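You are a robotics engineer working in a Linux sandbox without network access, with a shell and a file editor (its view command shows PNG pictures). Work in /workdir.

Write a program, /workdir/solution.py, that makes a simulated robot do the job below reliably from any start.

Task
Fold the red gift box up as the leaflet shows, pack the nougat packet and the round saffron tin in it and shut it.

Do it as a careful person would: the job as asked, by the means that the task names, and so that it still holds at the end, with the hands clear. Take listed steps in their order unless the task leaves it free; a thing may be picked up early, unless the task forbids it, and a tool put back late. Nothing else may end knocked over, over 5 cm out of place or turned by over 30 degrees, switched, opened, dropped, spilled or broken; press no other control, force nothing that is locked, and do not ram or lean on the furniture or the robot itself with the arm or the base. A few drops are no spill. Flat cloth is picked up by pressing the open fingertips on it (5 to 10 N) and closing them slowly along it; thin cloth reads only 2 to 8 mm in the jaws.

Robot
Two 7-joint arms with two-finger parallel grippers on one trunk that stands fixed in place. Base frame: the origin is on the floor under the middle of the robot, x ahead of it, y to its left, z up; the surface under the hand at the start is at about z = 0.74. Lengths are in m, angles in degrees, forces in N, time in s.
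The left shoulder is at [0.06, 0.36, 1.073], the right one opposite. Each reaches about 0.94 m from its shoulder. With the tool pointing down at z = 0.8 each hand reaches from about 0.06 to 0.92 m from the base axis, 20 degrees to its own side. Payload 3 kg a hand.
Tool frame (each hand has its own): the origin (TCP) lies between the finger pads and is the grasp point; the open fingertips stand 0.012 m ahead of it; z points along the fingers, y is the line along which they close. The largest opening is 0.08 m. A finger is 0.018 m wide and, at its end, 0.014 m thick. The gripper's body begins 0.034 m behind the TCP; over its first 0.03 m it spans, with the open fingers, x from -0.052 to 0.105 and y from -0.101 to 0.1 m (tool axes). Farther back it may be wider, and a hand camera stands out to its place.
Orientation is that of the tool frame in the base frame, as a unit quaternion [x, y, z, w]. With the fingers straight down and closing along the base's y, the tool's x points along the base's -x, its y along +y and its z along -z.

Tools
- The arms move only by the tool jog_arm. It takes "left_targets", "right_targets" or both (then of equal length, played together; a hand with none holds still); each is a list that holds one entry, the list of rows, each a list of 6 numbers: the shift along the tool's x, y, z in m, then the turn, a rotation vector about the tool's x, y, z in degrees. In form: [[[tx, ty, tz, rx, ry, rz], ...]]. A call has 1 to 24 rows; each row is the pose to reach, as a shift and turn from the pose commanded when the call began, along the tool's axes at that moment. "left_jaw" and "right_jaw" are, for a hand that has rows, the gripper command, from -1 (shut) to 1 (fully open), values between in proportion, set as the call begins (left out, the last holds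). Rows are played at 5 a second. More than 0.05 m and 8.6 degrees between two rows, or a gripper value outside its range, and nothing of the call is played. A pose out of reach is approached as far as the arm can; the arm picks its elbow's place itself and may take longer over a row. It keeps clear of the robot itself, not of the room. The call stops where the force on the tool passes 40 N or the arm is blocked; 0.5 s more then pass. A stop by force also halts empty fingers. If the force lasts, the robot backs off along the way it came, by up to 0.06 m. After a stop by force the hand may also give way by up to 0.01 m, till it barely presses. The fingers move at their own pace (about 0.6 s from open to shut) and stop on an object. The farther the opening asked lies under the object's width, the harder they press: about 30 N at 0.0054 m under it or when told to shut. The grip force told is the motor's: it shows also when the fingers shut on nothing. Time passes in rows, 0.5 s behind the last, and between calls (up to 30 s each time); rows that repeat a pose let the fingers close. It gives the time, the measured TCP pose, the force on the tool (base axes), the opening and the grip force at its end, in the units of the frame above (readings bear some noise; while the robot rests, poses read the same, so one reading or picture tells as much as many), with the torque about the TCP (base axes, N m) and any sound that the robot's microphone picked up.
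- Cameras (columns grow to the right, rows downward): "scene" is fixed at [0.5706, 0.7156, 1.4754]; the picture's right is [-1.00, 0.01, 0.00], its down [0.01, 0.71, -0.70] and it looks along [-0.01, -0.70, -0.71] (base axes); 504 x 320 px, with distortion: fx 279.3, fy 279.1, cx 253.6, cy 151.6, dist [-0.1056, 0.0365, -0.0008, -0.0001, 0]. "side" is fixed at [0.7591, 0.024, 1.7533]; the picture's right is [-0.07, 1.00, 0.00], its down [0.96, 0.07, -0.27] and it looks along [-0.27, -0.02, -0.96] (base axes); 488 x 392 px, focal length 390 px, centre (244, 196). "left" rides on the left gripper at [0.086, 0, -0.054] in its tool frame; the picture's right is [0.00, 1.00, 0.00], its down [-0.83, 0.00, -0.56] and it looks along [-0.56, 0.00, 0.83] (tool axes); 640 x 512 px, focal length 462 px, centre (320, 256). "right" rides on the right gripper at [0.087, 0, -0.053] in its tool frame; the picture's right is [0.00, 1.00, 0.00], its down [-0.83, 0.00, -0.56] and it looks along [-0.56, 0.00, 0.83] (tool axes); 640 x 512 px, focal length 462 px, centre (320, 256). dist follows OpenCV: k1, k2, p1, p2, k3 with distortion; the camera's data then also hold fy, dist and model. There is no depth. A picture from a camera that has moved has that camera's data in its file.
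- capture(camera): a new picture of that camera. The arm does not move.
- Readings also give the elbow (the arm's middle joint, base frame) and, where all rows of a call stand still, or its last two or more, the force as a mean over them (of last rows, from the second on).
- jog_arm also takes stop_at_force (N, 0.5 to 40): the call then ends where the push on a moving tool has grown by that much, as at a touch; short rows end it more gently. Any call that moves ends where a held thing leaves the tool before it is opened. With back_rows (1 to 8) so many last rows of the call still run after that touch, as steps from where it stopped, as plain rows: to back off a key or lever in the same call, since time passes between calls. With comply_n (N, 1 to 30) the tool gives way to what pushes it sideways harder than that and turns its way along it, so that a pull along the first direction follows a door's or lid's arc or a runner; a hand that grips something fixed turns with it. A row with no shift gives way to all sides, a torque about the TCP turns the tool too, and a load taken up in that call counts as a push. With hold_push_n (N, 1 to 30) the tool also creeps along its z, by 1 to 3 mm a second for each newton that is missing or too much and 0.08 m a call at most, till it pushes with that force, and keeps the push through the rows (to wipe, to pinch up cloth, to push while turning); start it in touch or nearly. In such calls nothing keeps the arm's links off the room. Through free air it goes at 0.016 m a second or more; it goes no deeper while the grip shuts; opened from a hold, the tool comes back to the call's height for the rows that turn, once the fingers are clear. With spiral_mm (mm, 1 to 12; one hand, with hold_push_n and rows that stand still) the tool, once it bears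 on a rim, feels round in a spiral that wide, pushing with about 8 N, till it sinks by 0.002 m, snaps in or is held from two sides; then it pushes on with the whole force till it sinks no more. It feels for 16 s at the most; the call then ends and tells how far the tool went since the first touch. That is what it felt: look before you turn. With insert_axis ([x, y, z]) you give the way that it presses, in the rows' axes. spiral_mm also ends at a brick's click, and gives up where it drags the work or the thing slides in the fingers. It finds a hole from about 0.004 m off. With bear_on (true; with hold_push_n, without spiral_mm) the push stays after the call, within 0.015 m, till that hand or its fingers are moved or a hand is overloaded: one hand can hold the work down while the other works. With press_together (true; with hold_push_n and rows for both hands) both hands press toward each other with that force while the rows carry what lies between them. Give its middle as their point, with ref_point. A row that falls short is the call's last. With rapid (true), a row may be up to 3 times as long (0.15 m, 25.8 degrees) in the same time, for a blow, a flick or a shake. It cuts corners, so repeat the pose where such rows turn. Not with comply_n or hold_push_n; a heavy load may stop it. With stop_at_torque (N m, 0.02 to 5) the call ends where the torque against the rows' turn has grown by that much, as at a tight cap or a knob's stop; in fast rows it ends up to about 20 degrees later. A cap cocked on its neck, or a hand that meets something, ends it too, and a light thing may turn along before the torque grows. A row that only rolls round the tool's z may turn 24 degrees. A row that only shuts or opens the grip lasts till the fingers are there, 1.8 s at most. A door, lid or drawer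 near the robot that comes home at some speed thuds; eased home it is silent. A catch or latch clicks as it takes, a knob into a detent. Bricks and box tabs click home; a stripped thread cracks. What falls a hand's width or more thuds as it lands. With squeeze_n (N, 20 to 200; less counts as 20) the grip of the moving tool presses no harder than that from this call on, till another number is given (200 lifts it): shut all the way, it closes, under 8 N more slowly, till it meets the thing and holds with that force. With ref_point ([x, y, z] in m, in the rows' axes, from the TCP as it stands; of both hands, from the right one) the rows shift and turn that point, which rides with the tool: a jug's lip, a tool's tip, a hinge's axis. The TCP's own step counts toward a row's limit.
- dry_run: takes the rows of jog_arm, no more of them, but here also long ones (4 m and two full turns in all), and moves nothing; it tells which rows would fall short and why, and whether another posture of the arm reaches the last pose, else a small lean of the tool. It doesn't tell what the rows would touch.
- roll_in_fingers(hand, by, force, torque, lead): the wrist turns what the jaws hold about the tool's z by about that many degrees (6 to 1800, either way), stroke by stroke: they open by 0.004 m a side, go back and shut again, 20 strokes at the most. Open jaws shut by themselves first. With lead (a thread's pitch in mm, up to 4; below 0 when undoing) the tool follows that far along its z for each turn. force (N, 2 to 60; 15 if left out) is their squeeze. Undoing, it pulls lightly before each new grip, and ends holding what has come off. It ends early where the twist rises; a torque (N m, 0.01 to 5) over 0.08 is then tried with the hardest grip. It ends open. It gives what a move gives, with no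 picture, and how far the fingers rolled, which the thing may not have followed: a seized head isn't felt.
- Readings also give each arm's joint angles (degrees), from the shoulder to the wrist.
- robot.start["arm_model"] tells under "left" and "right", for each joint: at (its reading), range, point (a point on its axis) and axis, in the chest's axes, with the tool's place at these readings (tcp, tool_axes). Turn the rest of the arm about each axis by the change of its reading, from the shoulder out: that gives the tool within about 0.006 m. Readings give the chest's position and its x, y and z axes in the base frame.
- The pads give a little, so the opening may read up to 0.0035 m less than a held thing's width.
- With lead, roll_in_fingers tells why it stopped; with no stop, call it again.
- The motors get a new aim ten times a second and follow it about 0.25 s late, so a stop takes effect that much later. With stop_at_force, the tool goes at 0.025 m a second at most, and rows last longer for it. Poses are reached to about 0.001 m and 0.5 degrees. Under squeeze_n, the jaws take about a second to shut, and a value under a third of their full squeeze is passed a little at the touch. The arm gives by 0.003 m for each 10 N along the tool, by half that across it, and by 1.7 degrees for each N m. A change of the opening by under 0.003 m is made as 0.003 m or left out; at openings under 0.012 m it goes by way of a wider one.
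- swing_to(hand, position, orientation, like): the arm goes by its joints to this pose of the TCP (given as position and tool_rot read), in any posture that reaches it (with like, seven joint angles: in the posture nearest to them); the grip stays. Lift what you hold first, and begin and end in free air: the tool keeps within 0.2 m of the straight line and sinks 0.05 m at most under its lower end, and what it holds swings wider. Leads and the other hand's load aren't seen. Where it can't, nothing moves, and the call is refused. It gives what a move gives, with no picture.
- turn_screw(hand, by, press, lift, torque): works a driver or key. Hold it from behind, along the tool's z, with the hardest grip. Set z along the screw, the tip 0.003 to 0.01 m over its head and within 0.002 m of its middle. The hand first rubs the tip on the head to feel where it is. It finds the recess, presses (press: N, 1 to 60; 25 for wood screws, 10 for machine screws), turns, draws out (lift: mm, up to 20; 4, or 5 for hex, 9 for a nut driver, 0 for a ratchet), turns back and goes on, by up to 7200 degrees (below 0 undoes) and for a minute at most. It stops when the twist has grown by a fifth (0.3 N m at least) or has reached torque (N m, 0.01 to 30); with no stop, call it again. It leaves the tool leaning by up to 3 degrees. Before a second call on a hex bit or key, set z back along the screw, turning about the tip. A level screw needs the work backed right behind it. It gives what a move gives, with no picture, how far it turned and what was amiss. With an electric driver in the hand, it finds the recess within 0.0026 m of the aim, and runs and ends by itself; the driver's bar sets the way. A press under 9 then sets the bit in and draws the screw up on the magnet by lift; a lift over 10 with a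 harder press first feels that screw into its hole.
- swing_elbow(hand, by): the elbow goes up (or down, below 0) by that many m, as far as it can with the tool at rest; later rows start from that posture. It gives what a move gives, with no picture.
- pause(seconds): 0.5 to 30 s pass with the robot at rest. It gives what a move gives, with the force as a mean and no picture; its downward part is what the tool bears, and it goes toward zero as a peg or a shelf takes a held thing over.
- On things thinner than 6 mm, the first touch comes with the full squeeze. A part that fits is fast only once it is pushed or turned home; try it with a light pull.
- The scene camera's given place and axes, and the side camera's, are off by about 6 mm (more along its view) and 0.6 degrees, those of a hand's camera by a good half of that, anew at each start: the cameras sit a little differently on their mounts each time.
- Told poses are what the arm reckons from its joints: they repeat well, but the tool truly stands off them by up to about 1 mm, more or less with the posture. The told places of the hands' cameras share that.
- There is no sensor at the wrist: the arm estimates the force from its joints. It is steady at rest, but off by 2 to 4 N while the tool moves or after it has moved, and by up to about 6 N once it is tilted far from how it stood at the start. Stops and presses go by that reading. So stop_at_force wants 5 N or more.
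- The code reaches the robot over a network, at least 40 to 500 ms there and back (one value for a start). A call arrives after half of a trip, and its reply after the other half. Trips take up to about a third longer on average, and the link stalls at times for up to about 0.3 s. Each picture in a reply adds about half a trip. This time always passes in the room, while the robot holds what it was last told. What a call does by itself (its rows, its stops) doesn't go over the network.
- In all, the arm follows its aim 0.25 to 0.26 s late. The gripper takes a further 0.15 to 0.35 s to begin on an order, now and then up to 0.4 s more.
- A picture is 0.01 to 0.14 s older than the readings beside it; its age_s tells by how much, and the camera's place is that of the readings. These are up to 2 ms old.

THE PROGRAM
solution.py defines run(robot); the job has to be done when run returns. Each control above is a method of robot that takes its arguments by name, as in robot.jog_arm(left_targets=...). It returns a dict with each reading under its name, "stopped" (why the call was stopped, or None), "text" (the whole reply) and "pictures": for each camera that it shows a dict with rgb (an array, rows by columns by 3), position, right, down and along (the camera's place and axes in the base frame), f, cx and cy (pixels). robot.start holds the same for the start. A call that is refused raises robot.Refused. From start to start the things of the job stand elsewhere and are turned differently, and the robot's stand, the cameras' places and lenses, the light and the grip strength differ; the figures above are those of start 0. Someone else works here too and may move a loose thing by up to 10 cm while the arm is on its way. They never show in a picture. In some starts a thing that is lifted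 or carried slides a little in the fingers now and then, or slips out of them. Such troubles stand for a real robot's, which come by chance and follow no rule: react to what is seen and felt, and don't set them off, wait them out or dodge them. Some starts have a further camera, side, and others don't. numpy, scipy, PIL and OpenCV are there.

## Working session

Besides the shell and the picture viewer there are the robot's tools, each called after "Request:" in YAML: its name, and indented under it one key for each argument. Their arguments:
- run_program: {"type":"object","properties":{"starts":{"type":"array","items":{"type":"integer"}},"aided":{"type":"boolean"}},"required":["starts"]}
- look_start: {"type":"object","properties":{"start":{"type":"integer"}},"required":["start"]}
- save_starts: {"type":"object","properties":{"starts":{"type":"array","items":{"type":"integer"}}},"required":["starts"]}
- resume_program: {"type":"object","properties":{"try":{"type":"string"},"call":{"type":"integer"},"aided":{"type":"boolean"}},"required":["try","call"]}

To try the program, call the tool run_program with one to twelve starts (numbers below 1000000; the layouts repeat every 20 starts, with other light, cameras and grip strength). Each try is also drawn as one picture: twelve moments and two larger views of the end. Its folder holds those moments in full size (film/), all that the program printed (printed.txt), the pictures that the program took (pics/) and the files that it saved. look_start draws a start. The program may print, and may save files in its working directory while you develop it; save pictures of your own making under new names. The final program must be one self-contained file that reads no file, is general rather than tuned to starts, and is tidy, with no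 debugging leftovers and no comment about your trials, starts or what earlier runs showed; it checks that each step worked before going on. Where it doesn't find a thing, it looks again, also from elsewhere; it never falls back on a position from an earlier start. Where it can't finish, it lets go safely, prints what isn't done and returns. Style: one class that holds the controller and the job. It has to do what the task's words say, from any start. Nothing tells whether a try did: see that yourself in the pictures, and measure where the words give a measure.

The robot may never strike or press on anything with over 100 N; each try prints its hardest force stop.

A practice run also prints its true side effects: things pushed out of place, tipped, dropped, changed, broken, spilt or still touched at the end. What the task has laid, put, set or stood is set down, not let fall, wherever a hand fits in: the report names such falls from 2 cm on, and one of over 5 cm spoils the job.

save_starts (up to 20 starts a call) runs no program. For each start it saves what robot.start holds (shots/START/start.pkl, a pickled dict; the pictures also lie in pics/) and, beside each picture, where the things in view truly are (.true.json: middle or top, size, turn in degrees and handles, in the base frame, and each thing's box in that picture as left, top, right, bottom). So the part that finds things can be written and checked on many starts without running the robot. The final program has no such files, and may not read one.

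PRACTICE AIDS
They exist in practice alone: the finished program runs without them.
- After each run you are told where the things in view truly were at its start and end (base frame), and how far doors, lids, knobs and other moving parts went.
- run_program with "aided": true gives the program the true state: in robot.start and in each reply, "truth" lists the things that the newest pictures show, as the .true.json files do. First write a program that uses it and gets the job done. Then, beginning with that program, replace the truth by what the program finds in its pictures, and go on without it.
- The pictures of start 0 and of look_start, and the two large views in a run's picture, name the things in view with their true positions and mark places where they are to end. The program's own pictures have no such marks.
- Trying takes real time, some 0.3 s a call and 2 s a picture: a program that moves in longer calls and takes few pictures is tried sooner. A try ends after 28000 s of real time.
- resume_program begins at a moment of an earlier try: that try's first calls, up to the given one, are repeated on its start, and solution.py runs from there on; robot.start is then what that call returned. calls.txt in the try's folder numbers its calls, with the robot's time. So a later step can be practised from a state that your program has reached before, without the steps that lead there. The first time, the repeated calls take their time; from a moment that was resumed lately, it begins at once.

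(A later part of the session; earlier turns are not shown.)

Request:
run_program:
  starts: [208,210,212,214,219,221,226,111,242,17,216,4]
  aided: true

```text
start 208: the program ran to its end; ended at 840 s after 499 calls; force stops 0; side effects: none; picture: runs/115_start208/film.png
truly, at the start (base frame, m): red gift box middle [0.465, 0.233, 0.741], turned -112.0 degrees; nougat packet middle [0.464, -0.085, 0.759], turned 62.0 degrees; red gift box inside top [0.469, 0.231, 0.742], turned -112.0 degrees; round saffron tin middle [0.552, -0.125, 0.758], turned 74.0 degrees; gift board middle [0.505, -0.103, 0.744], turned 66.0 degrees; red gift box left wall top middle [0.521, 0.372, 0.741], turned to 0.0 degrees (shut 90.0, open 0.0); red gift box left outer wall middle [0.509, 0.341, 0.741], turned to -0.0 degrees (shut 90.0, open 0.0); red gift box left inner wall middle [0.533, 0.403, 0.741], turned to 0.0 degrees (shut 90.0, open 0.0); red gift box right lid wing middle [0.589, 0.074, 0.741], turned to 0.0 degrees (shut 90.0, open 0.0); red gift box left back ear middle [0.584, 0.301, 0.741], turned to 0.0 degrees (shut 90.0, open 0.0); red gift box left front ear middle [0.426, 0.365, 0.741], turned to -0.0 degrees (shut 90.0, open 0.0); red gift box back wall middle [0.546, 0.2, 0.741], turned to -0.0 degrees (shut 90.0, open 0.0); red gift box front wall middle [0.384, 0.265, 0.741], turned to 0.0 degrees (shut 90.0, open 0.0); red gift box right back ear middle [0.504, 0.101, 0.741], turned to 0.0 degrees (shut 90.0, open 0.0); red gift box left lid wing middle [0.664, 0.261, 0.741], turned to 0.0 degrees (shut 90.0, open 0.0); red gift box tuck flap middle [0.702, 0.137, 0.741], turned to -0.0 degrees (shut 90.0, open 0.0)
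truly, at the end (base frame, m): red gift box middle [0.483, 0.214, 0.741], turned -93.0 degrees; nougat packet middle [0.49, 0.243, 0.752], turned -1.0 degrees; red gift box inside top [0.487, 0.214, 0.742], turned -93.0 degrees; round saffron tin middle [0.479, 0.186, 0.751], turned 70.0 degrees; red gift box left wall top middle [0.487, 0.298, 0.803], turned to 96.2 degrees (shut 90.0, open 0.0); red gift box right wall top middle [0.479, 0.13, 0.803], turned to 88.8 degrees (shut 90.0, open 0.0); red gift box left lid wing middle [0.487, 0.29, 0.778], turned to 93.0 degrees (shut 90.0, open 0.0); red gift box left front ear middle [0.456, 0.299, 0.771], turned to 89.5 degrees (shut 90.0, open 0.0); red gift box left outer wall middle [0.488, 0.3, 0.772], turned to 89.6 degrees (shut 90.0, open 0.0); red gift box left inner wall middle [0.487, 0.295, 0.772], turned to 83.1 degrees (shut 90.0, open 0.0); red gift box lid middle [0.483, 0.214, 0.801], turned to 91.1 degrees (shut 90.0, open 0.0); red gift box right front ear middle [0.447, 0.132, 0.771], turned to 89.5 degrees (shut 90.0, open 0.0); red gift box right lid wing middle [0.479, 0.138, 0.778], turned to 94.0 degrees (shut 90.0, open 0.0); red gift box left back ear middle [0.518, 0.296, 0.77], turned to 89.5 degrees (shut 90.0, open 0.0); red gift box right outer wall middle [0.479, 0.128, 0.772], turned to 89.6 degrees (shut 90.0, open 0.0); red gift box right inner wall middle [0.479, 0.133, 0.773], turned to 90.6 degrees (shut 90.0, open 0.0)
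truly, parts that move: red gift box left wall top turns from 90 (shut) to 0 (open) degrees: 0 at the start, -0.4 to 96.9 on the way, 96.2 at the end; red gift box left outer wall turns from 90 (shut) to 0 (open) degrees: -0 at the start, -0.6 to 90.5 on the way, 89.6 at the end; red gift box left inner wall turns from 90 (shut) to 0 (open) degrees: 0 at the start, 0 to 129.1 on the way, 83.1 at the end; red gift box right lid wing turns from 90 (shut) to 0 (open) degrees: 0 at the start, 0 to 162.9 on the way, 94 at the end; red gift box left back ear turns from 90 (shut) to 0 (open) degrees: 0 at the start, -23.8 to 155 on the way, 89.5 at the end; red gift box left front ear turns from 90 (shut) to 0 (open) degrees: -0 at the start, -19.2 to 168.8 on the way, 89.5 at the end; red gift box back wall turns from 90 (shut) to 0 (open) degrees: -0 at the start, -0 to 150.4 on the way, 91 at the end; red gift box front wall turns from 90 (shut) to 0 (open) degrees: 0 at the start, 0 to 146.2 on the way, 89.4 at the end
== 499 t840 end [+1 -1 -0] F=89 B=91 lid=91 tuck=88 LFe=90 RFe=90 LBe=90 RBe=90 Lo=90 Lt=96 Li=83 Ro=90 Rt=89 Ri=91 Lw=93 Rw=94 nou[-28   5  12] rou[29 -3 11]

start 210: the program ran to its end; ended at 854 s after 442 calls; force stops 0; side effects: none; picture: runs/115_start210/film.png
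truly, at the start (base frame, m): red gift box middle [0.566, 0.224, 0.741], turned -49.0 degrees; nougat packet middle [0.608, -0.234, 0.759], turned -153.0 degrees; red gift box inside top [0.569, 0.227, 0.742], turned -49.0 degrees; round saffron tin middle [0.558, -0.151, 0.758], turned -141.0 degrees; red gift box back wall middle [0.632, 0.282, 0.741], turned to -0.0 degrees (shut 90.0, open 0.0); gift board middle [0.585, -0.196, 0.744], turned -149.0 degrees; red gift box lid middle [0.697, 0.338, 0.741], turned to 0.0 degrees (shut 90.0, open 0.0); red gift box right back ear middle [0.702, 0.199, 0.741], turned to 0.0 degrees (shut 90.0, open 0.0); red gift box left back ear middle [0.56, 0.362, 0.741], turned to 0.0 degrees (shut 90.0, open 0.0); red gift box right lid wing middle [0.764, 0.262, 0.741], turned to 0.0 degrees (shut 90.0, open 0.0); red gift box right outer wall middle [0.643, 0.136, 0.741], turned to -0.0 degrees (shut 90.0, open 0.0); red gift box left lid wing middle [0.632, 0.415, 0.741], turned to 0.0 degrees (shut 90.0, open 0.0); red gift box left outer wall middle [0.49, 0.313, 0.741], turned to -0.0 degrees (shut 90.0, open 0.0); red gift box right wall top middle [0.665, 0.111, 0.741], turned to 0.0 degrees (shut 90.0, open 0.0); red gift box front wall middle [0.501, 0.168, 0.741], turned to 0.0 degrees (shut 90.0, open 0.0); red gift box tuck flap middle [0.759, 0.392, 0.741], turned to -0.0 degrees (shut 90.0, open 0.0)
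truly, at the end (base frame, m): red gift box middle [0.484, 0.215, 0.741], turned -92.0 degrees; nougat packet middle [0.491, 0.243, 0.752], turned 179.0 degrees; red gift box inside top [0.488, 0.215, 0.742], turned -92.0 degrees; round saffron tin middle [0.48, 0.186, 0.751], turned -144.0 degrees; red gift box left wall top middle [0.487, 0.299, 0.803], turned to 90.7 degrees (shut 90.0, open 0.0); red gift box right wall top middle [0.48, 0.132, 0.803], turned to 88.8 degrees (shut 90.0, open 0.0); red gift box left lid wing middle [0.487, 0.292, 0.778], turned to 92.7 degrees (shut 90.0, open 0.0); red gift box left front ear middle [0.456, 0.3, 0.771], turned to 89.5 degrees (shut 90.0, open 0.0); red gift box left outer wall middle [0.487, 0.301, 0.772], turned to 89.6 degrees (shut 90.0, open 0.0); red gift box left inner wall middle [0.487, 0.296, 0.772], turned to 88.6 degrees (shut 90.0, open 0.0); red gift box lid middle [0.484, 0.215, 0.801], turned to 91.4 degrees (shut 90.0, open 0.0); red gift box right front ear middle [0.448, 0.133, 0.771], turned to 89.5 degrees (shut 90.0, open 0.0); red gift box left back ear middle [0.518, 0.298, 0.77], turned to 89.5 degrees (shut 90.0, open 0.0); red gift box right lid wing middle [0.48, 0.139, 0.778], turned to 91.6 degrees (shut 90.0, open 0.0); red gift box right outer wall middle [0.48, 0.129, 0.772], turned to 89.6 degrees (shut 90.0, open 0.0); red gift box right inner wall middle [0.48, 0.134, 0.773], turned to 90.6 degrees (shut 90.0, open 0.0)
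truly, parts that move: red gift box back wall turns from 90 (shut) to 0 (open) degrees: -0 at the start, -0 to 150 on the way, 90.8 at the end; red gift box lid turns from 90 (shut) to 0 (open) degrees: 0 at the start, -20.9 to 91.4 on the way, 91.4 at the end; red gift box right back ear turns from 90 (shut) to 0 (open) degrees: 0 at the start, -22.6 to 155.2 on the way, 89.5 at the end; red gift box left back ear turns from 90 (shut) to 0 (open) degrees: 0 at the start, -22.6 to 156.1 on the way, 89.5 at the end; red gift box right lid wing turns from 90 (shut) to 0 (open) degrees: 0 at the start, 0 to 164.4 on the way, 91.6 at the end; red gift box right outer wall turns from 90 (shut) to 0 (open) degrees: -0 at the start, -3 to 90.5 on the way, 89.6 at the end; red gift box left lid wing turns from 90 (shut) to 0 (open) degrees: 0 at the start, 0 to 160.7 on the way, 92.7 at the end; red gift box left outer wall turns from 90 (shut) to 0 (open) degrees: -0 at the start, -0.6 to 90.5 on the way, 89.6 at the end
== 442 t854 end [+1 +0 +0] F=89 B=91 lid=91 tuck=88 LFe=90 RFe=90 LBe=90 RBe=90 Lo=90 Lt=91 Li=89 Ro=90 Rt=89 Ri=91 Lw=93 Rw=92 nou[-27   6  12] rou[30 -3 11]

start 212: the program ran to its end; ended at 809 s after 452 calls; force stops 0; side effects: none; picture: runs/115_start212/film.png
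truly, at the start (base frame, m): red gift box middle [0.533, 0.158, 0.741], turned -37.0 degrees; nougat packet middle [0.48, -0.157, 0.759], turned 64.0 degrees; red gift box inside top [0.536, 0.162, 0.742], turned -37.0 degrees; round saffron tin middle [0.57, -0.194, 0.758], turned 76.0 degrees; red gift box back wall middle [0.585, 0.228, 0.741], turned to -0.0 degrees (shut 90.0, open 0.0); red gift box lid middle [0.637, 0.297, 0.741], turned to 0.0 degrees (shut 90.0, open 0.0); red gift box right lid wing middle [0.718, 0.237, 0.741], turned to 0.0 degrees (shut 90.0, open 0.0); red gift box right back ear middle [0.671, 0.162, 0.741], turned to 0.0 degrees (shut 90.0, open 0.0); red gift box left lid wing middle [0.557, 0.358, 0.741], turned to 0.0 degrees (shut 90.0, open 0.0); red gift box left back ear middle [0.498, 0.291, 0.741], turned to 0.0 degrees (shut 90.0, open 0.0); red gift box tuck flap middle [0.686, 0.363, 0.741], turned to -0.0 degrees (shut 90.0, open 0.0); red gift box right outer wall middle [0.627, 0.088, 0.741], turned to -0.0 degrees (shut 90.0, open 0.0); red gift box left outer wall middle [0.44, 0.228, 0.741], turned to -0.0 degrees (shut 90.0, open 0.0); red gift box right wall top middle [0.654, 0.068, 0.741], turned to 0.0 degrees (shut 90.0, open 0.0); red gift box left wall top middle [0.413, 0.248, 0.741], turned to 0.0 degrees (shut 90.0, open 0.0); red gift box front wall middle [0.481, 0.089, 0.741], turned to 0.0 degrees (shut 90.0, open 0.0)
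truly, at the end (base frame, m): red gift box middle [0.483, 0.213, 0.741], turned -91.0 degrees; nougat packet middle [0.486, 0.243, 0.752], turned -1.0 degrees; red gift box inside top [0.487, 0.213, 0.742], turned -91.0 degrees; round saffron tin middle [0.479, 0.185, 0.751], turned 74.0 degrees; red gift box left wall top middle [0.485, 0.296, 0.803], turned to 89.3 degrees (shut 90.0, open 0.0); red gift box right wall top middle [0.481, 0.129, 0.803], turned to 88.8 degrees (shut 90.0, open 0.0); red gift box left lid wing middle [0.484, 0.289, 0.778], turned to 91.9 degrees (shut 90.0, open 0.0); red gift box left outer wall middle [0.485, 0.299, 0.772], turned to 89.6 degrees (shut 90.0, open 0.0); red gift box left inner wall middle [0.485, 0.293, 0.773], turned to 90.0 degrees (shut 90.0, open 0.0); red gift box left front ear middle [0.453, 0.297, 0.771], turned to 89.6 degrees (shut 90.0, open 0.0); red gift box lid middle [0.483, 0.213, 0.801], turned to 91.4 degrees (shut 90.0, open 0.0); red gift box right front ear middle [0.449, 0.13, 0.771], turned to 89.5 degrees (shut 90.0, open 0.0); red gift box left back ear middle [0.515, 0.295, 0.77], turned to 89.5 degrees (shut 90.0, open 0.0); red gift box right lid wing middle [0.481, 0.136, 0.778], turned to 92.6 degrees (shut 90.0, open 0.0); red gift box right outer wall middle [0.481, 0.127, 0.772], turned to 89.6 degrees (shut 90.0, open 0.0); red gift box right inner wall middle [0.481, 0.132, 0.773], turned to 90.5 degrees (shut 90.0, open 0.0)
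truly, parts that move: red gift box back wall turns from 90 (shut) to 0 (open) degrees: -0 at the start, -0 to 149.8 on the way, 90.8 at the end; red gift box lid turns from 90 (shut) to 0 (open) degrees: 0 at the start, -20.5 to 91.5 on the way, 91.4 at the end; red gift box right lid wing turns from 90 (shut) to 0 (open) degrees: 0 at the start, 0 to 172 on the way, 92.6 at the end; red gift box right back ear turns from 90 (shut) to 0 (open) degrees: 0 at the start, -21.9 to 156.5 on the way, 89.5 at the end; red gift box left lid wing turns from 90 (shut) to 0 (open) degrees: 0 at the start, 0 to 163.4 on the way, 91.9 at the end; red gift box left back ear turns from 90 (shut) to 0 (open) degrees: 0 at the start, -21.9 to 156.5 on the way, 89.5 at the end; red gift box tuck flap turns from 90 (shut) to 0 (open) degrees: -0 at the start, -34.4 to 124.6 on the way, 88.2 at the end; red gift box right outer wall turns from 90 (shut) to 0 (open) degrees: -0 at the start, -0.6 to 90.5 on the way, 89.6 at the end
== 452 t809 end [+1 -1 +0] F=89 B=91 lid=91 tuck=88 LFe=90 RFe=90 LBe=90 RBe=90 Lo=90 Lt=89 Li=90 Ro=90 Rt=89 Ri=90 Lw=92 Rw=93 nou[-29   1  12] rou[30 -4 11]

start 214: the program ran to its end; ended at 824 s after 445 calls; force stops 1, the hardest at 40 N; side effects: none; picture: runs/115_start214/film.png
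truly, at the start (base frame, m): red gift box middle [0.456, 0.185, 0.741], turned -59.0 degrees; nougat packet middle [0.544, -0.185, 0.759], turned -59.0 degrees; red gift box inside top [0.46, 0.187, 0.742], turned -59.0 degrees; round saffron tin middle [0.464, -0.24, 0.758], turned -47.0 degrees; red gift box back wall middle [0.531, 0.23, 0.741], turned to -0.0 degrees (shut 90.0, open 0.0); red gift box lid middle [0.604, 0.274, 0.741], turned to 0.0 degrees (shut 90.0, open 0.0); gift board middle [0.507, -0.211, 0.744], turned -55.0 degrees; red gift box left back ear middle [0.474, 0.322, 0.741], turned to 0.0 degrees (shut 90.0, open 0.0); red gift box left lid wing middle [0.554, 0.361, 0.741], turned to 0.0 degrees (shut 90.0, open 0.0); red gift box right back ear middle [0.585, 0.136, 0.741], turned to 0.0 degrees (shut 90.0, open 0.0); red gift box left outer wall middle [0.396, 0.286, 0.741], turned to -0.0 degrees (shut 90.0, open 0.0); red gift box right lid wing middle [0.657, 0.188, 0.741], turned to 0.0 degrees (shut 90.0, open 0.0); red gift box tuck flap middle [0.675, 0.317, 0.741], turned to -0.0 degrees (shut 90.0, open 0.0); red gift box left wall top middle [0.379, 0.314, 0.741], turned to 0.0 degrees (shut 90.0, open 0.0); red gift box right outer wall middle [0.516, 0.085, 0.741], turned to -0.0 degrees (shut 90.0, open 0.0); red gift box left inner wall middle [0.362, 0.342, 0.741], turned to 0.0 degrees (shut 90.0, open 0.0)
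truly, at the end (base frame, m): red gift box middle [0.481, 0.213, 0.741], turned -93.0 degrees; nougat packet middle [0.488, 0.242, 0.752], turned -2.0 degrees; red gift box inside top [0.485, 0.213, 0.742], turned -93.0 degrees; round saffron tin middle [0.477, 0.185, 0.751], turned -50.0 degrees; red gift box left wall top middle [0.485, 0.297, 0.803], turned to 89.2 degrees (shut 90.0, open 0.0); red gift box right wall top middle [0.477, 0.129, 0.803], turned to 88.3 degrees (shut 90.0, open 0.0); red gift box left lid wing middle [0.485, 0.29, 0.778], turned to 90.2 degrees (shut 90.0, open 0.0); red gift box left outer wall middle [0.486, 0.299, 0.772], turned to 89.6 degrees (shut 90.0, open 0.0); red gift box left front ear middle [0.454, 0.298, 0.771], turned to 89.5 degrees (shut 90.0, open 0.0); red gift box left inner wall middle [0.485, 0.294, 0.773], turned to 90.1 degrees (shut 90.0, open 0.0); red gift box lid middle [0.481, 0.213, 0.801], turned to 91.3 degrees (shut 90.0, open 0.0); red gift box right front ear middle [0.446, 0.131, 0.771], turned to 89.5 degrees (shut 90.0, open 0.0); red gift box right lid wing middle [0.477, 0.137, 0.778], turned to 93.7 degrees (shut 90.0, open 0.0); red gift box left back ear middle [0.516, 0.295, 0.77], turned to 89.5 degrees (shut 90.0, open 0.0); red gift box right outer wall middle [0.477, 0.127, 0.772], turned to 89.6 degrees (shut 90.0, open 0.0); red gift box right inner wall middle [0.477, 0.132, 0.773], turned to 91.0 degrees (shut 90.0, open 0.0)
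truly, parts that move: red gift box back wall turns from 90 (shut) to 0 (open) degrees: -0 at the start, -0 to 152 on the way, 90.9 at the end; red gift box lid turns from 90 (shut) to 0 (open) degrees: 0 at the start, -19.1 to 91.5 on the way, 91.3 at the end; red gift box left back ear turns from 90 (shut) to 0 (open) degrees: 0 at the start, -27.6 to 156.4 on the way, 89.5 at the end; red gift box left lid wing turns from 90 (shut) to 0 (open) degrees: 0 at the start, 0 to 159.9 on the way, 90.2 at the end; red gift box right back ear turns from 90 (shut) to 0 (open) degrees: 0 at the start, -27.6 to 154.7 on the way, 89.5 at the end; red gift box left outer wall turns from 90 (shut) to 0 (open) degrees: -0 at the start, -0.5 to 90.5 on the way, 89.6 at the end; red gift box right lid wing turns from 90 (shut) to 0 (open) degrees: 0 at the start, 0 to 162 on the way, 93.7 at the end; red gift box tuck flap turns from 90 (shut) to 0 (open) degrees: -0 at the start, -34.6 to 124.4 on the way, 88.3 at the end
STOP 79 ['lift_edge:746', 'fold_front_wall:760', 'begin_box:1263'] stopped in row 9 (left hand): the force on the tool passed its limit at 40 N (the readings
== 445 t824 end [+2 -1 -0] F=89 B=91 lid=91 tuck=88 LFe=90 RFe=90 LBe=90 RBe=90 Lo=90 Lt=89 Li=90 Ro=90 Rt=88 Ri=91 Lw=90 Rw=94 nou[-28   4  12] rou[30 -4 11]

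start 219: the program ran to its end; ended at 469 s after 344 calls; force stops 0; side effects: none; picture: runs/115_start219/film.png
truly, at the start (base frame, m): red gift box middle [0.524, 0.275, 0.741], turned 10.0 degrees; nougat packet middle [0.438, -0.084, 0.759], turned 52.0 degrees; red gift box inside top [0.523, 0.279, 0.742], turned 10.0 degrees; round saffron tin middle [0.518, -0.139, 0.758], turned 64.0 degrees; red gift box right back ear middle [0.616, 0.378, 0.741], turned to 0.0 degrees (shut 90.0, open 0.0); gift board middle [0.475, -0.109, 0.744], turned 56.0 degrees; red gift box back wall middle [0.509, 0.361, 0.741], turned to -0.0 degrees (shut 90.0, open 0.0); red gift box right lid wing middle [0.593, 0.464, 0.741], turned to 0.0 degrees (shut 90.0, open 0.0); red gift box lid middle [0.494, 0.446, 0.741], turned to 0.0 degrees (shut 90.0, open 0.0); red gift box right outer wall middle [0.639, 0.295, 0.741], turned to -0.0 degrees (shut 90.0, open 0.0); red gift box right wall top middle [0.672, 0.301, 0.741], turned to 0.0 degrees (shut 90.0, open 0.0); red gift box right inner wall middle [0.704, 0.306, 0.741], turned to 0.0 degrees (shut 90.0, open 0.0); red gift box tuck flap middle [0.48, 0.527, 0.741], turned to -0.0 degrees (shut 90.0, open 0.0); red gift box left back ear middle [0.402, 0.341, 0.741], turned to 0.0 degrees (shut 90.0, open 0.0); red gift box left lid wing middle [0.395, 0.43, 0.741], turned to 0.0 degrees (shut 90.0, open 0.0); gift box leaflet middle [0.861, 0.323, 0.873], turned -86.0 degrees
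truly, at the end (base frame, m): red gift box middle [0.498, 0.264, 0.741], turned -6.0 degrees; nougat packet middle [0.438, -0.084, 0.759], turned 52.0 degrees; red gift box inside top [0.499, 0.268, 0.742], turned -6.0 degrees; round saffron tin middle [0.518, -0.139, 0.758], turned 64.0 degrees; red gift box left front ear middle [0.381, 0.19, 0.741], turned to 0.1 degrees (shut 90.0, open 0.0); red gift box right lid wing middle [0.617, 0.426, 0.741], turned to 0.1 degrees (shut 90.0, open 0.0); red gift box left wall top middle [0.349, 0.28, 0.741], turned to -0.0 degrees (shut 90.0, open 0.0); red gift box left inner wall middle [0.316, 0.283, 0.741], turned to 0.0 degrees (shut 90.0, open 0.0); red gift box left outer wall middle [0.382, 0.276, 0.741], turned to -0.0 degrees (shut 90.0, open 0.0); red gift box tuck flap middle [0.525, 0.518, 0.741], turned to 0.0 degrees (shut 90.0, open 0.0); red gift box lid middle [0.517, 0.436, 0.741], turned to 0.0 degrees (shut 90.0, open 0.0); red gift box right back ear middle [0.615, 0.337, 0.741], turned to 0.0 degrees (shut 90.0, open 0.0); red gift box front wall middle [0.489, 0.178, 0.741], turned to 0.0 degrees (shut 90.0, open 0.0); red gift box left back ear middle [0.4, 0.36, 0.741], turned to 0.0 degrees (shut 90.0, open 0.0); red gift box back wall middle [0.507, 0.35, 0.741], turned to -0.0 degrees (shut 90.0, open 0.0); red gift box left lid wing middle [0.416, 0.448, 0.741], turned to 0.0 degrees (shut 90.0, open 0.0)
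truly, parts that move: red gift box right back ear turns from 90 (shut) to 0 (open) degrees: 0 at the start, 0 to 0 on the way, 0 at the end; red gift box back wall turns from 90 (shut) to 0 (open) degrees: -0 at the start, -0 to -0 on the way, -0 at the end; red gift box right lid wing turns from 90 (shut) to 0 (open) degrees: 0 at the start, 0 to 0.1 on the way, 0.1 at the end; red gift box lid turns from 90 (shut) to 0 (open) degrees: 0 at the start, 0 to 0 on the way, 0 at the end; red gift box right outer wall turns from 90 (shut) to 0 (open) degrees: -0 at the start, -0 to 0.1 on the way, 0.1 at the end; red gift box right wall top turns from 90 (shut) to 0 (open) degrees: 0 at the start, 0 to 0 on the way, 0 at the end; red gift box right inner wall turns from 90 (shut) to 0 (open) degrees: 0 at the start, 0 to 0 on the way, 0 at the end; red gift box tuck flap turns from 90 (shut) to 0 (open) degrees: -0 at the start, -0 to -0 on the way, 0 at the end
TROUBLE begin_box the flat box does not come to where both hands reach it
== 344 t469 end [+3 +4 +3]

start 221: the program ran to its end; ended at 833 s after 495 calls; force stops 1, the hardest at 40 N; side effects: none; picture: runs/115_start221/film.png
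truly, at the start (base frame, m): red gift box middle [0.554, 0.267, 0.741], turned -104.0 degrees; nougat packet middle [0.62, -0.028, 0.759], turned 31.0 degrees; red gift box inside top [0.558, 0.266, 0.742], turned -104.0 degrees; round saffron tin middle [0.676, -0.108, 0.758], turned 43.0 degrees; red gift box front wall middle [0.47, 0.289, 0.741], turned to 0.0 degrees (shut 90.0, open 0.0); red gift box right front ear middle [0.444, 0.184, 0.741], turned to -0.0 degrees (shut 90.0, open 0.0); red gift box left front ear middle [0.498, 0.393, 0.741], turned to -0.0 degrees (shut 90.0, open 0.0); red gift box right outer wall middle [0.525, 0.154, 0.741], turned to -0.0 degrees (shut 90.0, open 0.0); red gift box left outer wall middle [0.583, 0.38, 0.741], turned to -0.0 degrees (shut 90.0, open 0.0); red gift box right wall top middle [0.516, 0.122, 0.741], turned to 0.0 degrees (shut 90.0, open 0.0); red gift box back wall middle [0.638, 0.245, 0.741], turned to -0.0 degrees (shut 90.0, open 0.0); red gift box left wall top middle [0.591, 0.413, 0.741], turned to 0.0 degrees (shut 90.0, open 0.0); red gift box right inner wall middle [0.508, 0.09, 0.741], turned to 0.0 degrees (shut 90.0, open 0.0); red gift box right back ear middle [0.61, 0.141, 0.741], turned to 0.0 degrees (shut 90.0, open 0.0); red gift box left back ear middle [0.663, 0.351, 0.741], turned to 0.0 degrees (shut 90.0, open 0.0); red gift box left inner wall middle [0.599, 0.445, 0.741], turned to 0.0 degrees (shut 90.0, open 0.0)
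truly, at the end (base frame, m): red gift box middle [0.481, 0.221, 0.741], turned -92.0 degrees; nougat packet middle [0.489, 0.249, 0.752], turned -2.0 degrees; red gift box inside top [0.485, 0.221, 0.742], turned -92.0 degrees; round saffron tin middle [0.481, 0.191, 0.751], turned 42.0 degrees; red gift box left wall top middle [0.484, 0.305, 0.803], turned to 92.4 degrees (shut 90.0, open 0.0); red gift box right wall top middle [0.479, 0.138, 0.803], turned to 90.4 degrees (shut 90.0, open 0.0); red gift box left lid wing middle [0.484, 0.298, 0.778], turned to 91.4 degrees (shut 90.0, open 0.0); red gift box left outer wall middle [0.484, 0.307, 0.772], turned to 89.6 degrees (shut 90.0, open 0.0); red gift box lid middle [0.482, 0.221, 0.801], turned to 91.5 degrees (shut 90.0, open 0.0); red gift box left front ear middle [0.452, 0.306, 0.771], turned to 89.5 degrees (shut 90.0, open 0.0); red gift box left inner wall middle [0.484, 0.302, 0.772], turned to 86.9 degrees (shut 90.0, open 0.0); red gift box right front ear middle [0.447, 0.139, 0.771], turned to 89.5 degrees (shut 90.0, open 0.0); red gift box left back ear middle [0.515, 0.304, 0.77], turned to 89.5 degrees (shut 90.0, open 0.0); red gift box right lid wing middle [0.479, 0.145, 0.778], turned to 91.7 degrees (shut 90.0, open 0.0); red gift box right outer wall middle [0.479, 0.135, 0.772], turned to 89.6 degrees (shut 90.0, open 0.0); red gift box right inner wall middle [0.479, 0.14, 0.772], turned to 88.9 degrees (shut 90.0, open 0.0)
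truly, parts that move: red gift box front wall turns from 90 (shut) to 0 (open) degrees: 0 at the start, 0 to 147.2 on the way, 89.4 at the end; red gift box right front ear turns from 90 (shut) to 0 (open) degrees: -0 at the start, -22.2 to 165.1 on the way, 89.5 at the end; red gift box left front ear turns from 90 (shut) to 0 (open) degrees: -0 at the start, -22.2 to 169.8 on the way, 89.5 at the end; red gift box right outer wall turns from 90 (shut) to 0 (open) degrees: -0 at the start, -1.6 to 90.5 on the way, 89.6 at the end; red gift box left outer wall turns from 90 (shut) to 0 (open) degrees: -0 at the start, -0.7 to 90.4 on the way, 89.6 at the end; red gift box right wall top turns from 90 (shut) to 0 (open) degrees: 0 at the start, -0.9 to 91.6 on the way, 90.4 at the end; red gift box back wall turns from 90 (shut) to 0 (open) degrees: -0 at the start, -0 to 149.8 on the way, 90.7 at the end; red gift box left wall top turns from 90 (shut) to 0 (open) degrees: 0 at the start, -0.3 to 92.9 on the way, 92.4 at the end
STOP 295 ['click_tabs:922', 'fold_side_wall:954', 'insist:326'] stopped in row 5 (left hand): the force on the tool passed its limit at 40 N (the readings
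== 495 t833 end [+1 -1 -0] F=89 B=91 lid=92 tuck=88 LFe=90 RFe=90 LBe=90 RBe=90 Lo=90 Lt=92 Li=87 Ro=90 Rt=90 Ri=89 Lw=91 Rw=92 nou[-27   6  12] rou[31  0 11]

start 226: the program ran to its end; ended at 861 s after 482 calls; force stops 0; side effects: none; picture: runs/115_start226/film.png
truly, at the start (base frame, m): red gift box middle [0.495, 0.1, 0.741], turned -81.0 degrees; nougat packet middle [0.489, -0.337, 0.759], turned -150.0 degrees; red gift box inside top [0.499, 0.101, 0.742], turned -81.0 degrees; round saffron tin middle [0.435, -0.257, 0.758], turned -138.0 degrees; red gift box left outer wall middle [0.476, 0.215, 0.741], turned to -0.0 degrees (shut 90.0, open 0.0); red gift box left back ear middle [0.561, 0.221, 0.741], turned to 0.0 degrees (shut 90.0, open 0.0); red gift box back wall middle [0.581, 0.114, 0.741], turned to -0.0 degrees (shut 90.0, open 0.0); red gift box left wall top middle [0.47, 0.248, 0.741], turned to 0.0 degrees (shut 90.0, open 0.0); red gift box left front ear middle [0.393, 0.193, 0.741], turned to -0.0 degrees (shut 90.0, open 0.0); red gift box front wall middle [0.409, 0.086, 0.741], turned to 0.0 degrees (shut 90.0, open 0.0); red gift box left inner wall middle [0.465, 0.281, 0.741], turned to 0.0 degrees (shut 90.0, open 0.0); red gift box left lid wing middle [0.65, 0.228, 0.741], turned to 0.0 degrees (shut 90.0, open 0.0); red gift box lid middle [0.665, 0.128, 0.741], turned to -0.0 degrees (shut 90.0, open 0.0); red gift box right back ear middle [0.597, 0.007, 0.741], turned to 0.0 degrees (shut 90.0, open 0.0); red gift box right outer wall middle [0.514, -0.015, 0.741], turned to -0.0 degrees (shut 90.0, open 0.0); red gift box right front ear middle [0.428, -0.021, 0.741], turned to -0.0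 degrees (shut 90.0, open 0.0)
truly, at the end (base frame, m): red gift box middle [0.482, 0.21, 0.741], turned -91.0 degrees; nougat packet middle [0.487, 0.243, 0.752], turned 180.0 degrees; red gift box inside top [0.486, 0.21, 0.742], turned -91.0 degrees; round saffron tin middle [0.48, 0.184, 0.751], turned -140.0 degrees; red gift box left wall top middle [0.483, 0.294, 0.803], turned to 89.4 degrees (shut 90.0, open 0.0); red gift box right wall top middle [0.481, 0.126, 0.803], turned to 89.0 degrees (shut 90.0, open 0.0); red gift box left lid wing middle [0.482, 0.287, 0.778], turned to 92.8 degrees (shut 90.0, open 0.0); red gift box left outer wall middle [0.483, 0.296, 0.772], turned to 89.6 degrees (shut 90.0, open 0.0); red gift box left inner wall middle [0.483, 0.291, 0.773], turned to 90.0 degrees (shut 90.0, open 0.0); red gift box left front ear middle [0.451, 0.294, 0.771], turned to 89.5 degrees (shut 90.0, open 0.0); red gift box lid middle [0.482, 0.21, 0.801], turned to 91.2 degrees (shut 90.0, open 0.0); red gift box right front ear middle [0.449, 0.127, 0.771], turned to 89.5 degrees (shut 90.0, open 0.0); red gift box left back ear middle [0.513, 0.293, 0.77], turned to 89.5 degrees (shut 90.0, open 0.0); red gift box right lid wing middle [0.481, 0.134, 0.778], turned to 92.6 degrees (shut 90.0, open 0.0); red gift box right outer wall middle [0.481, 0.124, 0.772], turned to 89.6 degrees (shut 90.0, open 0.0); red gift box right inner wall middle [0.481, 0.129, 0.773], turned to 90.4 degrees (shut 90.0, open 0.0)
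truly, parts that move: red gift box left outer wall turns from 90 (shut) to 0 (open) degrees: -0 at the start, -0.4 to 90.5 on the way, 89.6 at the end; red gift box left back ear turns from 90 (shut) to 0 (open) degrees: 0 at the start, -24.1 to 154.7 on the way, 89.5 at the end; red gift box back wall turns from 90 (shut) to 0 (open) degrees: -0 at the start, -0 to 150.5 on the way, 91 at the end; red gift box left wall top turns from 90 (shut) to 0 (open) degrees: 0 at the start, -0.4 to 89.5 on the way, 89.4 at the end; red gift box left front ear turns from 90 (shut) to 0 (open) degrees: -0 at the start, -21.6 to 159.4 on the way, 89.5 at the end; red gift box front wall turns from 90 (shut) to 0 (open) degrees: 0 at the start, 0 to 146.9 on the way, 89.4 at the end; red gift box left inner wall turns from 90 (shut) to 0 (open) degrees: 0 at the start, 0 to 141.1 on the way, 90 at the end; red gift box left lid wing turns from 90 (shut) to 0 (open) degrees: 0 at the start, 0 to 164.7 on the way, 92.8 at the end
== 482 t861 end [+2 -1 -0] F=89 B=91 lid=91 tuck=88 LFe=90 RFe=90 LBe=90 RBe=90 Lo=90 Lt=89 Li=90 Ro=90 Rt=89 Ri=90 Lw=93 Rw=93 nou[-31   4  12] rou[28 -3 11]

start 111: the program ran to its end; ended at 871 s after 489 calls; force stops 0; side effects: none; picture: runs/115_start111/film.png
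truly, at the start (base frame, m): red gift box middle [0.454, 0.089, 0.741], turned -99.0 degrees; nougat packet middle [0.375, -0.197, 0.759], turned 15.0 degrees; red gift box inside top [0.458, 0.089, 0.742], turned -99.0 degrees; round saffron tin middle [0.407, -0.289, 0.758], turned 27.0 degrees; red gift box left lid wing middle [0.642, 0.162, 0.741], turned to 0.0 degrees (shut 90.0, open 0.0); red gift box left back ear middle [0.555, 0.183, 0.741], turned to 0.0 degrees (shut 90.0, open 0.0); red gift box lid middle [0.625, 0.062, 0.741], turned to 0.0 degrees (shut 90.0, open 0.0); red gift box tuck flap middle [0.707, 0.05, 0.741], turned to -0.0 degrees (shut 90.0, open 0.0); gift box leaflet middle [0.886, 0.036, 0.873], turned -77.0 degrees; red gift box back wall middle [0.54, 0.076, 0.741], turned to -0.0 degrees (shut 90.0, open 0.0); red gift box left outer wall middle [0.472, 0.205, 0.741], turned to -0.0 degrees (shut 90.0, open 0.0); red gift box left wall top middle [0.477, 0.238, 0.741], turned to 0.0 degrees (shut 90.0, open 0.0); red gift box left inner wall middle [0.483, 0.27, 0.741], turned to 0.0 degrees (shut 90.0, open 0.0); red gift box right lid wing middle [0.611, -0.037, 0.741], turned to 0.0 degrees (shut 90.0, open 0.0); gift board middle [0.39, -0.24, 0.744], turned 19.0 degrees; red gift box right back ear middle [0.522, -0.031, 0.741], turned to 0.0 degrees (shut 90.0, open 0.0)
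truly, at the end (base frame, m): red gift box middle [0.484, 0.212, 0.741], turned -91.0 degrees; nougat packet middle [0.49, 0.246, 0.752], turned -1.0 degrees; red gift box inside top [0.488, 0.212, 0.742], turned -91.0 degrees; round saffron tin middle [0.482, 0.184, 0.751], turned 26.0 degrees; red gift box left wall top middle [0.485, 0.296, 0.803], turned to 89.0 degrees (shut 90.0, open 0.0); red gift box right wall top middle [0.483, 0.128, 0.803], turned to 88.7 degrees (shut 90.0, open 0.0); red gift box left lid wing middle [0.485, 0.289, 0.778], turned to 90.5 degrees (shut 90.0, open 0.0); red gift box left outer wall middle [0.485, 0.298, 0.772], turned to 89.6 degrees (shut 90.0, open 0.0); red gift box left inner wall middle [0.485, 0.293, 0.773], turned to 90.4 degrees (shut 90.0, open 0.0); red gift box left front ear middle [0.454, 0.296, 0.771], turned to 89.5 degrees (shut 90.0, open 0.0); red gift box lid middle [0.484, 0.212, 0.801], turned to 91.2 degrees (shut 90.0, open 0.0); red gift box right front ear middle [0.451, 0.129, 0.771], turned to 89.5 degrees (shut 90.0, open 0.0); red gift box right lid wing middle [0.483, 0.136, 0.778], turned to 92.5 degrees (shut 90.0, open 0.0); red gift box left back ear middle [0.516, 0.295, 0.77], turned to 89.5 degrees (shut 90.0, open 0.0); red gift box right outer wall middle [0.483, 0.126, 0.772], turned to 89.6 degrees (shut 90.0, open 0.0); red gift box right inner wall middle [0.483, 0.131, 0.773], turned to 90.6 degrees (shut 90.0, open 0.0)
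truly, parts that move: red gift box left lid wing turns from 90 (shut) to 0 (open) degrees: 0 at the start, 0 to 158 on the way, 90.5 at the end; red gift box left back ear turns from 90 (shut) to 0 (open) degrees: 0 at the start, -20.4 to 155.1 on the way, 89.5 at the end; red gift box lid turns from 90 (shut) to 0 (open) degrees: 0 at the start, -21.3 to 91.5 on the way, 91.2 at the end; red gift box tuck flap turns from 90 (shut) to 0 (open) degrees: -0 at the start, -40 to 123.1 on the way, 88.4 at the end; red gift box back wall turns from 90 (shut) to 0 (open) degrees: -0 at the start, -0 to 149.2 on the way, 90.9 at the end; red gift box left outer wall turns from 90 (shut) to 0 (open) degrees: -0 at the start, -0.5 to 90.4 on the way, 89.6 at the end; red gift box left wall top turns from 90 (shut) to 0 (open) degrees: 0 at the start, -0.4 to 89.2 on the way, 89 at the end; red gift box left inner wall turns from 90 (shut) to 0 (open) degrees: 0 at the start, 0 to 123.9 on the way, 90.4 at the end
== 489 t870 end [+2 +0 -0] F=89 B=91 lid=91 tuck=88 LFe=90 RFe=90 LBe=90 RBe=90 Lo=90 Lt=89 Li=90 Ro=90 Rt=89 Ri=91 Lw=90 Rw=92 nou[-32   6  12] rou[30 -1 11]

start 242: the program ran to its end; ended at 888 s after 525 calls; force stops 2, the hardest at 40 N; side effects: none; picture: runs/115_start242/film.png
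truly, at the start (base frame, m): red gift box middle [0.48, 0.201, 0.741], turned 26.0 degrees; nougat packet middle [0.524, -0.05, 0.759], turned -94.0 degrees; red gift box inside top [0.478, 0.204, 0.742], turned 26.0 degrees; round saffron tin middle [0.427, -0.049, 0.758], turned -82.0 degrees; red gift box right back ear middle [0.54, 0.324, 0.741], turned to 0.0 degrees (shut 90.0, open 0.0); red gift box right inner wall middle [0.645, 0.28, 0.741], turned to 0.0 degrees (shut 90.0, open 0.0); red gift box right wall top middle [0.615, 0.266, 0.741], turned to 0.0 degrees (shut 90.0, open 0.0); red gift box right lid wing middle [0.495, 0.401, 0.741], turned to 0.0 degrees (shut 90.0, open 0.0); red gift box right outer wall middle [0.585, 0.251, 0.741], turned to -0.0 degrees (shut 90.0, open 0.0); red gift box back wall middle [0.442, 0.279, 0.741], turned to -0.0 degrees (shut 90.0, open 0.0); red gift box right front ear middle [0.614, 0.17, 0.741], turned to -0.0 degrees (shut 90.0, open 0.0); red gift box lid middle [0.405, 0.357, 0.741], turned to 0.0 degrees (shut 90.0, open 0.0); gift board middle [0.479, -0.049, 0.744], turned -90.0 degrees; red gift box left front ear middle [0.419, 0.077, 0.741], turned to -0.0 degrees (shut 90.0, open 0.0); red gift box tuck flap middle [0.369, 0.431, 0.741], turned to -0.0 degrees (shut 90.0, open 0.0); red gift box front wall middle [0.517, 0.123, 0.741], turned to 0.0 degrees (shut 90.0, open 0.0)
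truly, at the end (base frame, m): red gift box middle [0.475, 0.217, 0.741], turned -91.0 degrees; nougat packet middle [0.486, 0.244, 0.752], turned 180.0 degrees; red gift box inside top [0.479, 0.217, 0.742], turned -91.0 degrees; round saffron tin middle [0.477, 0.187, 0.751], turned -82.0 degrees; red gift box left wall top middle [0.477, 0.301, 0.803], turned to 93.5 degrees (shut 90.0, open 0.0); red gift box right wall top middle [0.474, 0.133, 0.803], turned to 91.9 degrees (shut 90.0, open 0.0); red gift box left lid wing middle [0.477, 0.293, 0.778], turned to 93.5 degrees (shut 90.0, open 0.0); red gift box left outer wall middle [0.477, 0.303, 0.772], turned to 89.6 degrees (shut 90.0, open 0.0); red gift box left inner wall middle [0.477, 0.298, 0.772], turned to 85.8 degrees (shut 90.0, open 0.0); red gift box lid middle [0.476, 0.217, 0.801], turned to 91.4 degrees (shut 90.0, open 0.0); red gift box left front ear middle [0.445, 0.301, 0.771], turned to 89.5 degrees (shut 90.0, open 0.0); red gift box left back ear middle [0.508, 0.3, 0.77], turned to 89.5 degrees (shut 90.0, open 0.0); red gift box right front ear middle [0.443, 0.134, 0.771], turned to 89.5 degrees (shut 90.0, open 0.0); red gift box right lid wing middle [0.474, 0.14, 0.778], turned to 92.5 degrees (shut 90.0, open 0.0); red gift box right outer wall middle [0.474, 0.131, 0.772], turned to 89.6 degrees (shut 90.0, open 0.0); red gift box right inner wall middle [0.474, 0.136, 0.772], turned to 87.4 degrees (shut 90.0, open 0.0)
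truly, parts that move: red gift box right back ear turns from 90 (shut) to 0 (open) degrees: 0 at the start, -26.2 to 155.8 on the way, 89.5 at the end; red gift box right inner wall turns from 90 (shut) to 0 (open) degrees: 0 at the start, 0 to 141.2 on the way, 87.4 at the end; red gift box right wall top turns from 90 (shut) to 0 (open) degrees: 0 at the start, -0.4 to 92.9 on the way, 91.9 at the end; red gift box right lid wing turns from 90 (shut) to 0 (open) degrees: 0 at the start, 0 to 163.1 on the way, 92.5 at the end; red gift box right outer wall turns from 90 (shut) to 0 (open) degrees: -0 at the start, -3.5 to 90.5 on the way, 89.6 at the end; red gift box back wall turns from 90 (shut) to 0 (open) degrees: -0 at the start, -0 to 151.2 on the way, 90.8 at the end; red gift box right front ear turns from 90 (shut) to 0 (open) degrees: -0 at the start, -10.7 to 166.9 on the way, 89.5 at the end; red gift box lid turns from 90 (shut) to 0 (open) degrees: 0 at the start, -22.2 to 91.5 on the way, 91.4 at the end
STOP 119 ['lift_edge:739', 'fold_front_wall:760', 'begin_box:1263'] stopped in row 9 (left hand): the force on the tool passed its limit at 40 N (the readings
STOP 139 ['lift_edge:739', 'fold_front_wall:760', 'begin_box:1263'] stopped in row 4 (left hand): the force on the tool passed its limit at 40 N (the readings
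== 525 t888 end [+1 -1 -0] F=89 B=91 lid=91 tuck=88 LFe=90 RFe=90 LBe=90 RBe=90 Lo=90 Lt=94 Li=86 Ro=90 Rt=92 Ri=87 Lw=94 Rw=92 nou[-26   9  12] rou[31  1 11]

start 17: the program ran to its end; ended at 940 s after 557 calls; force stops 1, the hardest at 40 N; side effects: none; picture: runs/115_start17/film.png
truly, at the start (base frame, m): red gift box middle [0.436, 0.295, 0.741], turned -136.0 degrees; nougat packet middle [0.452, -0.044, 0.759], turned 30.0 degrees; red gift box inside top [0.439, 0.292, 0.742], turned -136.0 degrees; round saffron tin middle [0.506, -0.124, 0.758], turned 42.0 degrees; red gift box front wall middle [0.376, 0.358, 0.741], turned to 0.0 degrees (shut 90.0, open 0.0); red gift box right front ear middle [0.299, 0.282, 0.741], turned to -0.0 degrees (shut 90.0, open 0.0); red gift box right outer wall middle [0.352, 0.214, 0.741], turned to -0.0 degrees (shut 90.0, open 0.0); red gift box left front ear middle [0.455, 0.432, 0.741], turned to -0.0 degrees (shut 90.0, open 0.0); red gift box back wall middle [0.497, 0.232, 0.741], turned to -0.0 degrees (shut 90.0, open 0.0); red gift box left outer wall middle [0.521, 0.376, 0.741], turned to -0.0 degrees (shut 90.0, open 0.0); red gift box right wall top middle [0.328, 0.191, 0.741], turned to 0.0 degrees (shut 90.0, open 0.0); red gift box left wall top middle [0.545, 0.399, 0.741], turned to 0.0 degrees (shut 90.0, open 0.0); red gift box right back ear middle [0.418, 0.159, 0.741], turned to 0.0 degrees (shut 90.0, open 0.0); red gift box left back ear middle [0.574, 0.308, 0.741], turned to 0.0 degrees (shut 90.0, open 0.0); red gift box right inner wall middle [0.304, 0.168, 0.741], turned to 0.0 degrees (shut 90.0, open 0.0); red gift box left inner wall middle [0.569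, 0.422, 0.741], turned to 0.0 degrees (shut 90.0, open 0.0)
truly, at the end (base frame, m): red gift box middle [0.483, 0.212, 0.741], turned -93.0 degrees; nougat packet middle [0.489, 0.245, 0.752], turned -3.0 degrees; red gift box inside top [0.487, 0.212, 0.742], turned -93.0 degrees; round saffron tin middle [0.481, 0.182, 0.751], turned 40.0 degrees; red gift box left wall top middle [0.488, 0.296, 0.803], turned to 91.0 degrees (shut 90.0, open 0.0); red gift box right wall top middle [0.479, 0.128, 0.803], turned to 88.9 degrees (shut 90.0, open 0.0); red gift box left lid wing middle [0.488, 0.289, 0.778], turned to 90.4 degrees (shut 90.0, open 0.0); red gift box left front ear middle [0.457, 0.297, 0.771], turned to 89.5 degrees (shut 90.0, open 0.0); red gift box left outer wall middle [0.488, 0.298, 0.772], turned to 89.6 degrees (shut 90.0, open 0.0); red gift box left inner wall middle [0.488, 0.293, 0.772], turned to 88.3 degrees (shut 90.0, open 0.0); red gift box lid middle [0.484, 0.212, 0.801], turned to 91.4 degrees (shut 90.0, open 0.0); red gift box right front ear middle [0.447, 0.13, 0.771], turned to 89.5 degrees (shut 90.0, open 0.0); red gift box right lid wing middle [0.479, 0.135, 0.778], turned to 90.7 degrees (shut 90.0, open 0.0); red gift box left back ear middle [0.519, 0.294, 0.77], turned to 89.5 degrees (shut 90.0, open 0.0); red gift box right outer wall middle [0.479, 0.126, 0.772], turned to 89.6 degrees (shut 90.0, open 0.0); red gift box right inner wall middle [0.479, 0.131, 0.773], turned to 90.4 degrees (shut 90.0, open 0.0)
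truly, parts that move: red gift box front wall turns from 90 (shut) to 0 (open) degrees: 0 at the start, 0 to 145.9 on the way, 89.4 at the end; red gift box right front ear turns from 90 (shut) to 0 (open) degrees: -0 at the start, -18.5 to 159.9 on the way, 89.5 at the end; red gift box right outer wall turns from 90 (shut) to 0 (open) degrees: -0 at the start, -6.6 to 90.5 on the way, 89.6 at the end; red gift box left front ear turns from 90 (shut) to 0 (open) degrees: -0 at the start, -18.5 to 161.3 on the way, 89.5 at the end; red gift box back wall turns from 90 (shut) to 0 (open) degrees: -0 at the start, -0 to 151.1 on the way, 90.7 at the end; red gift box left outer wall turns from 90 (shut) to 0 (open) degrees: -0 at the start, -0.7 to 90.5 on the way, 89.6 at the end; red gift box right wall top turns from 90 (shut) to 0 (open) degrees: 0 at the start, -0.6 to 90 on the way, 88.9 at the end; red gift box left wall top turns from 90 (shut) to 0 (open) degrees: 0 at the start, -0.4 to 91.4 on the way, 91 at the end
STOP 182 ['lift_edge:744', 'fold_front_wall:760', 'begin_box:1263'] stopped in row 5 (left hand): the force on the tool passed its limit at 40 N (the readings
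== 557 t940 end [+2 -2 +0] F=89 B=91 lid=91 tuck=88 LFe=90 RFe=90 LBe=90 RBe=90 Lo=90 Lt=91 Li=88 Ro=90 Rt=89 Ri=90 Lw=90 Rw=91 nou[-31   2  12] rou[32 -2 11]

start 216: the program ran to its end; ended at 899 s after 574 calls; force stops 0; side effects: none; picture: runs/115_start216/film.png
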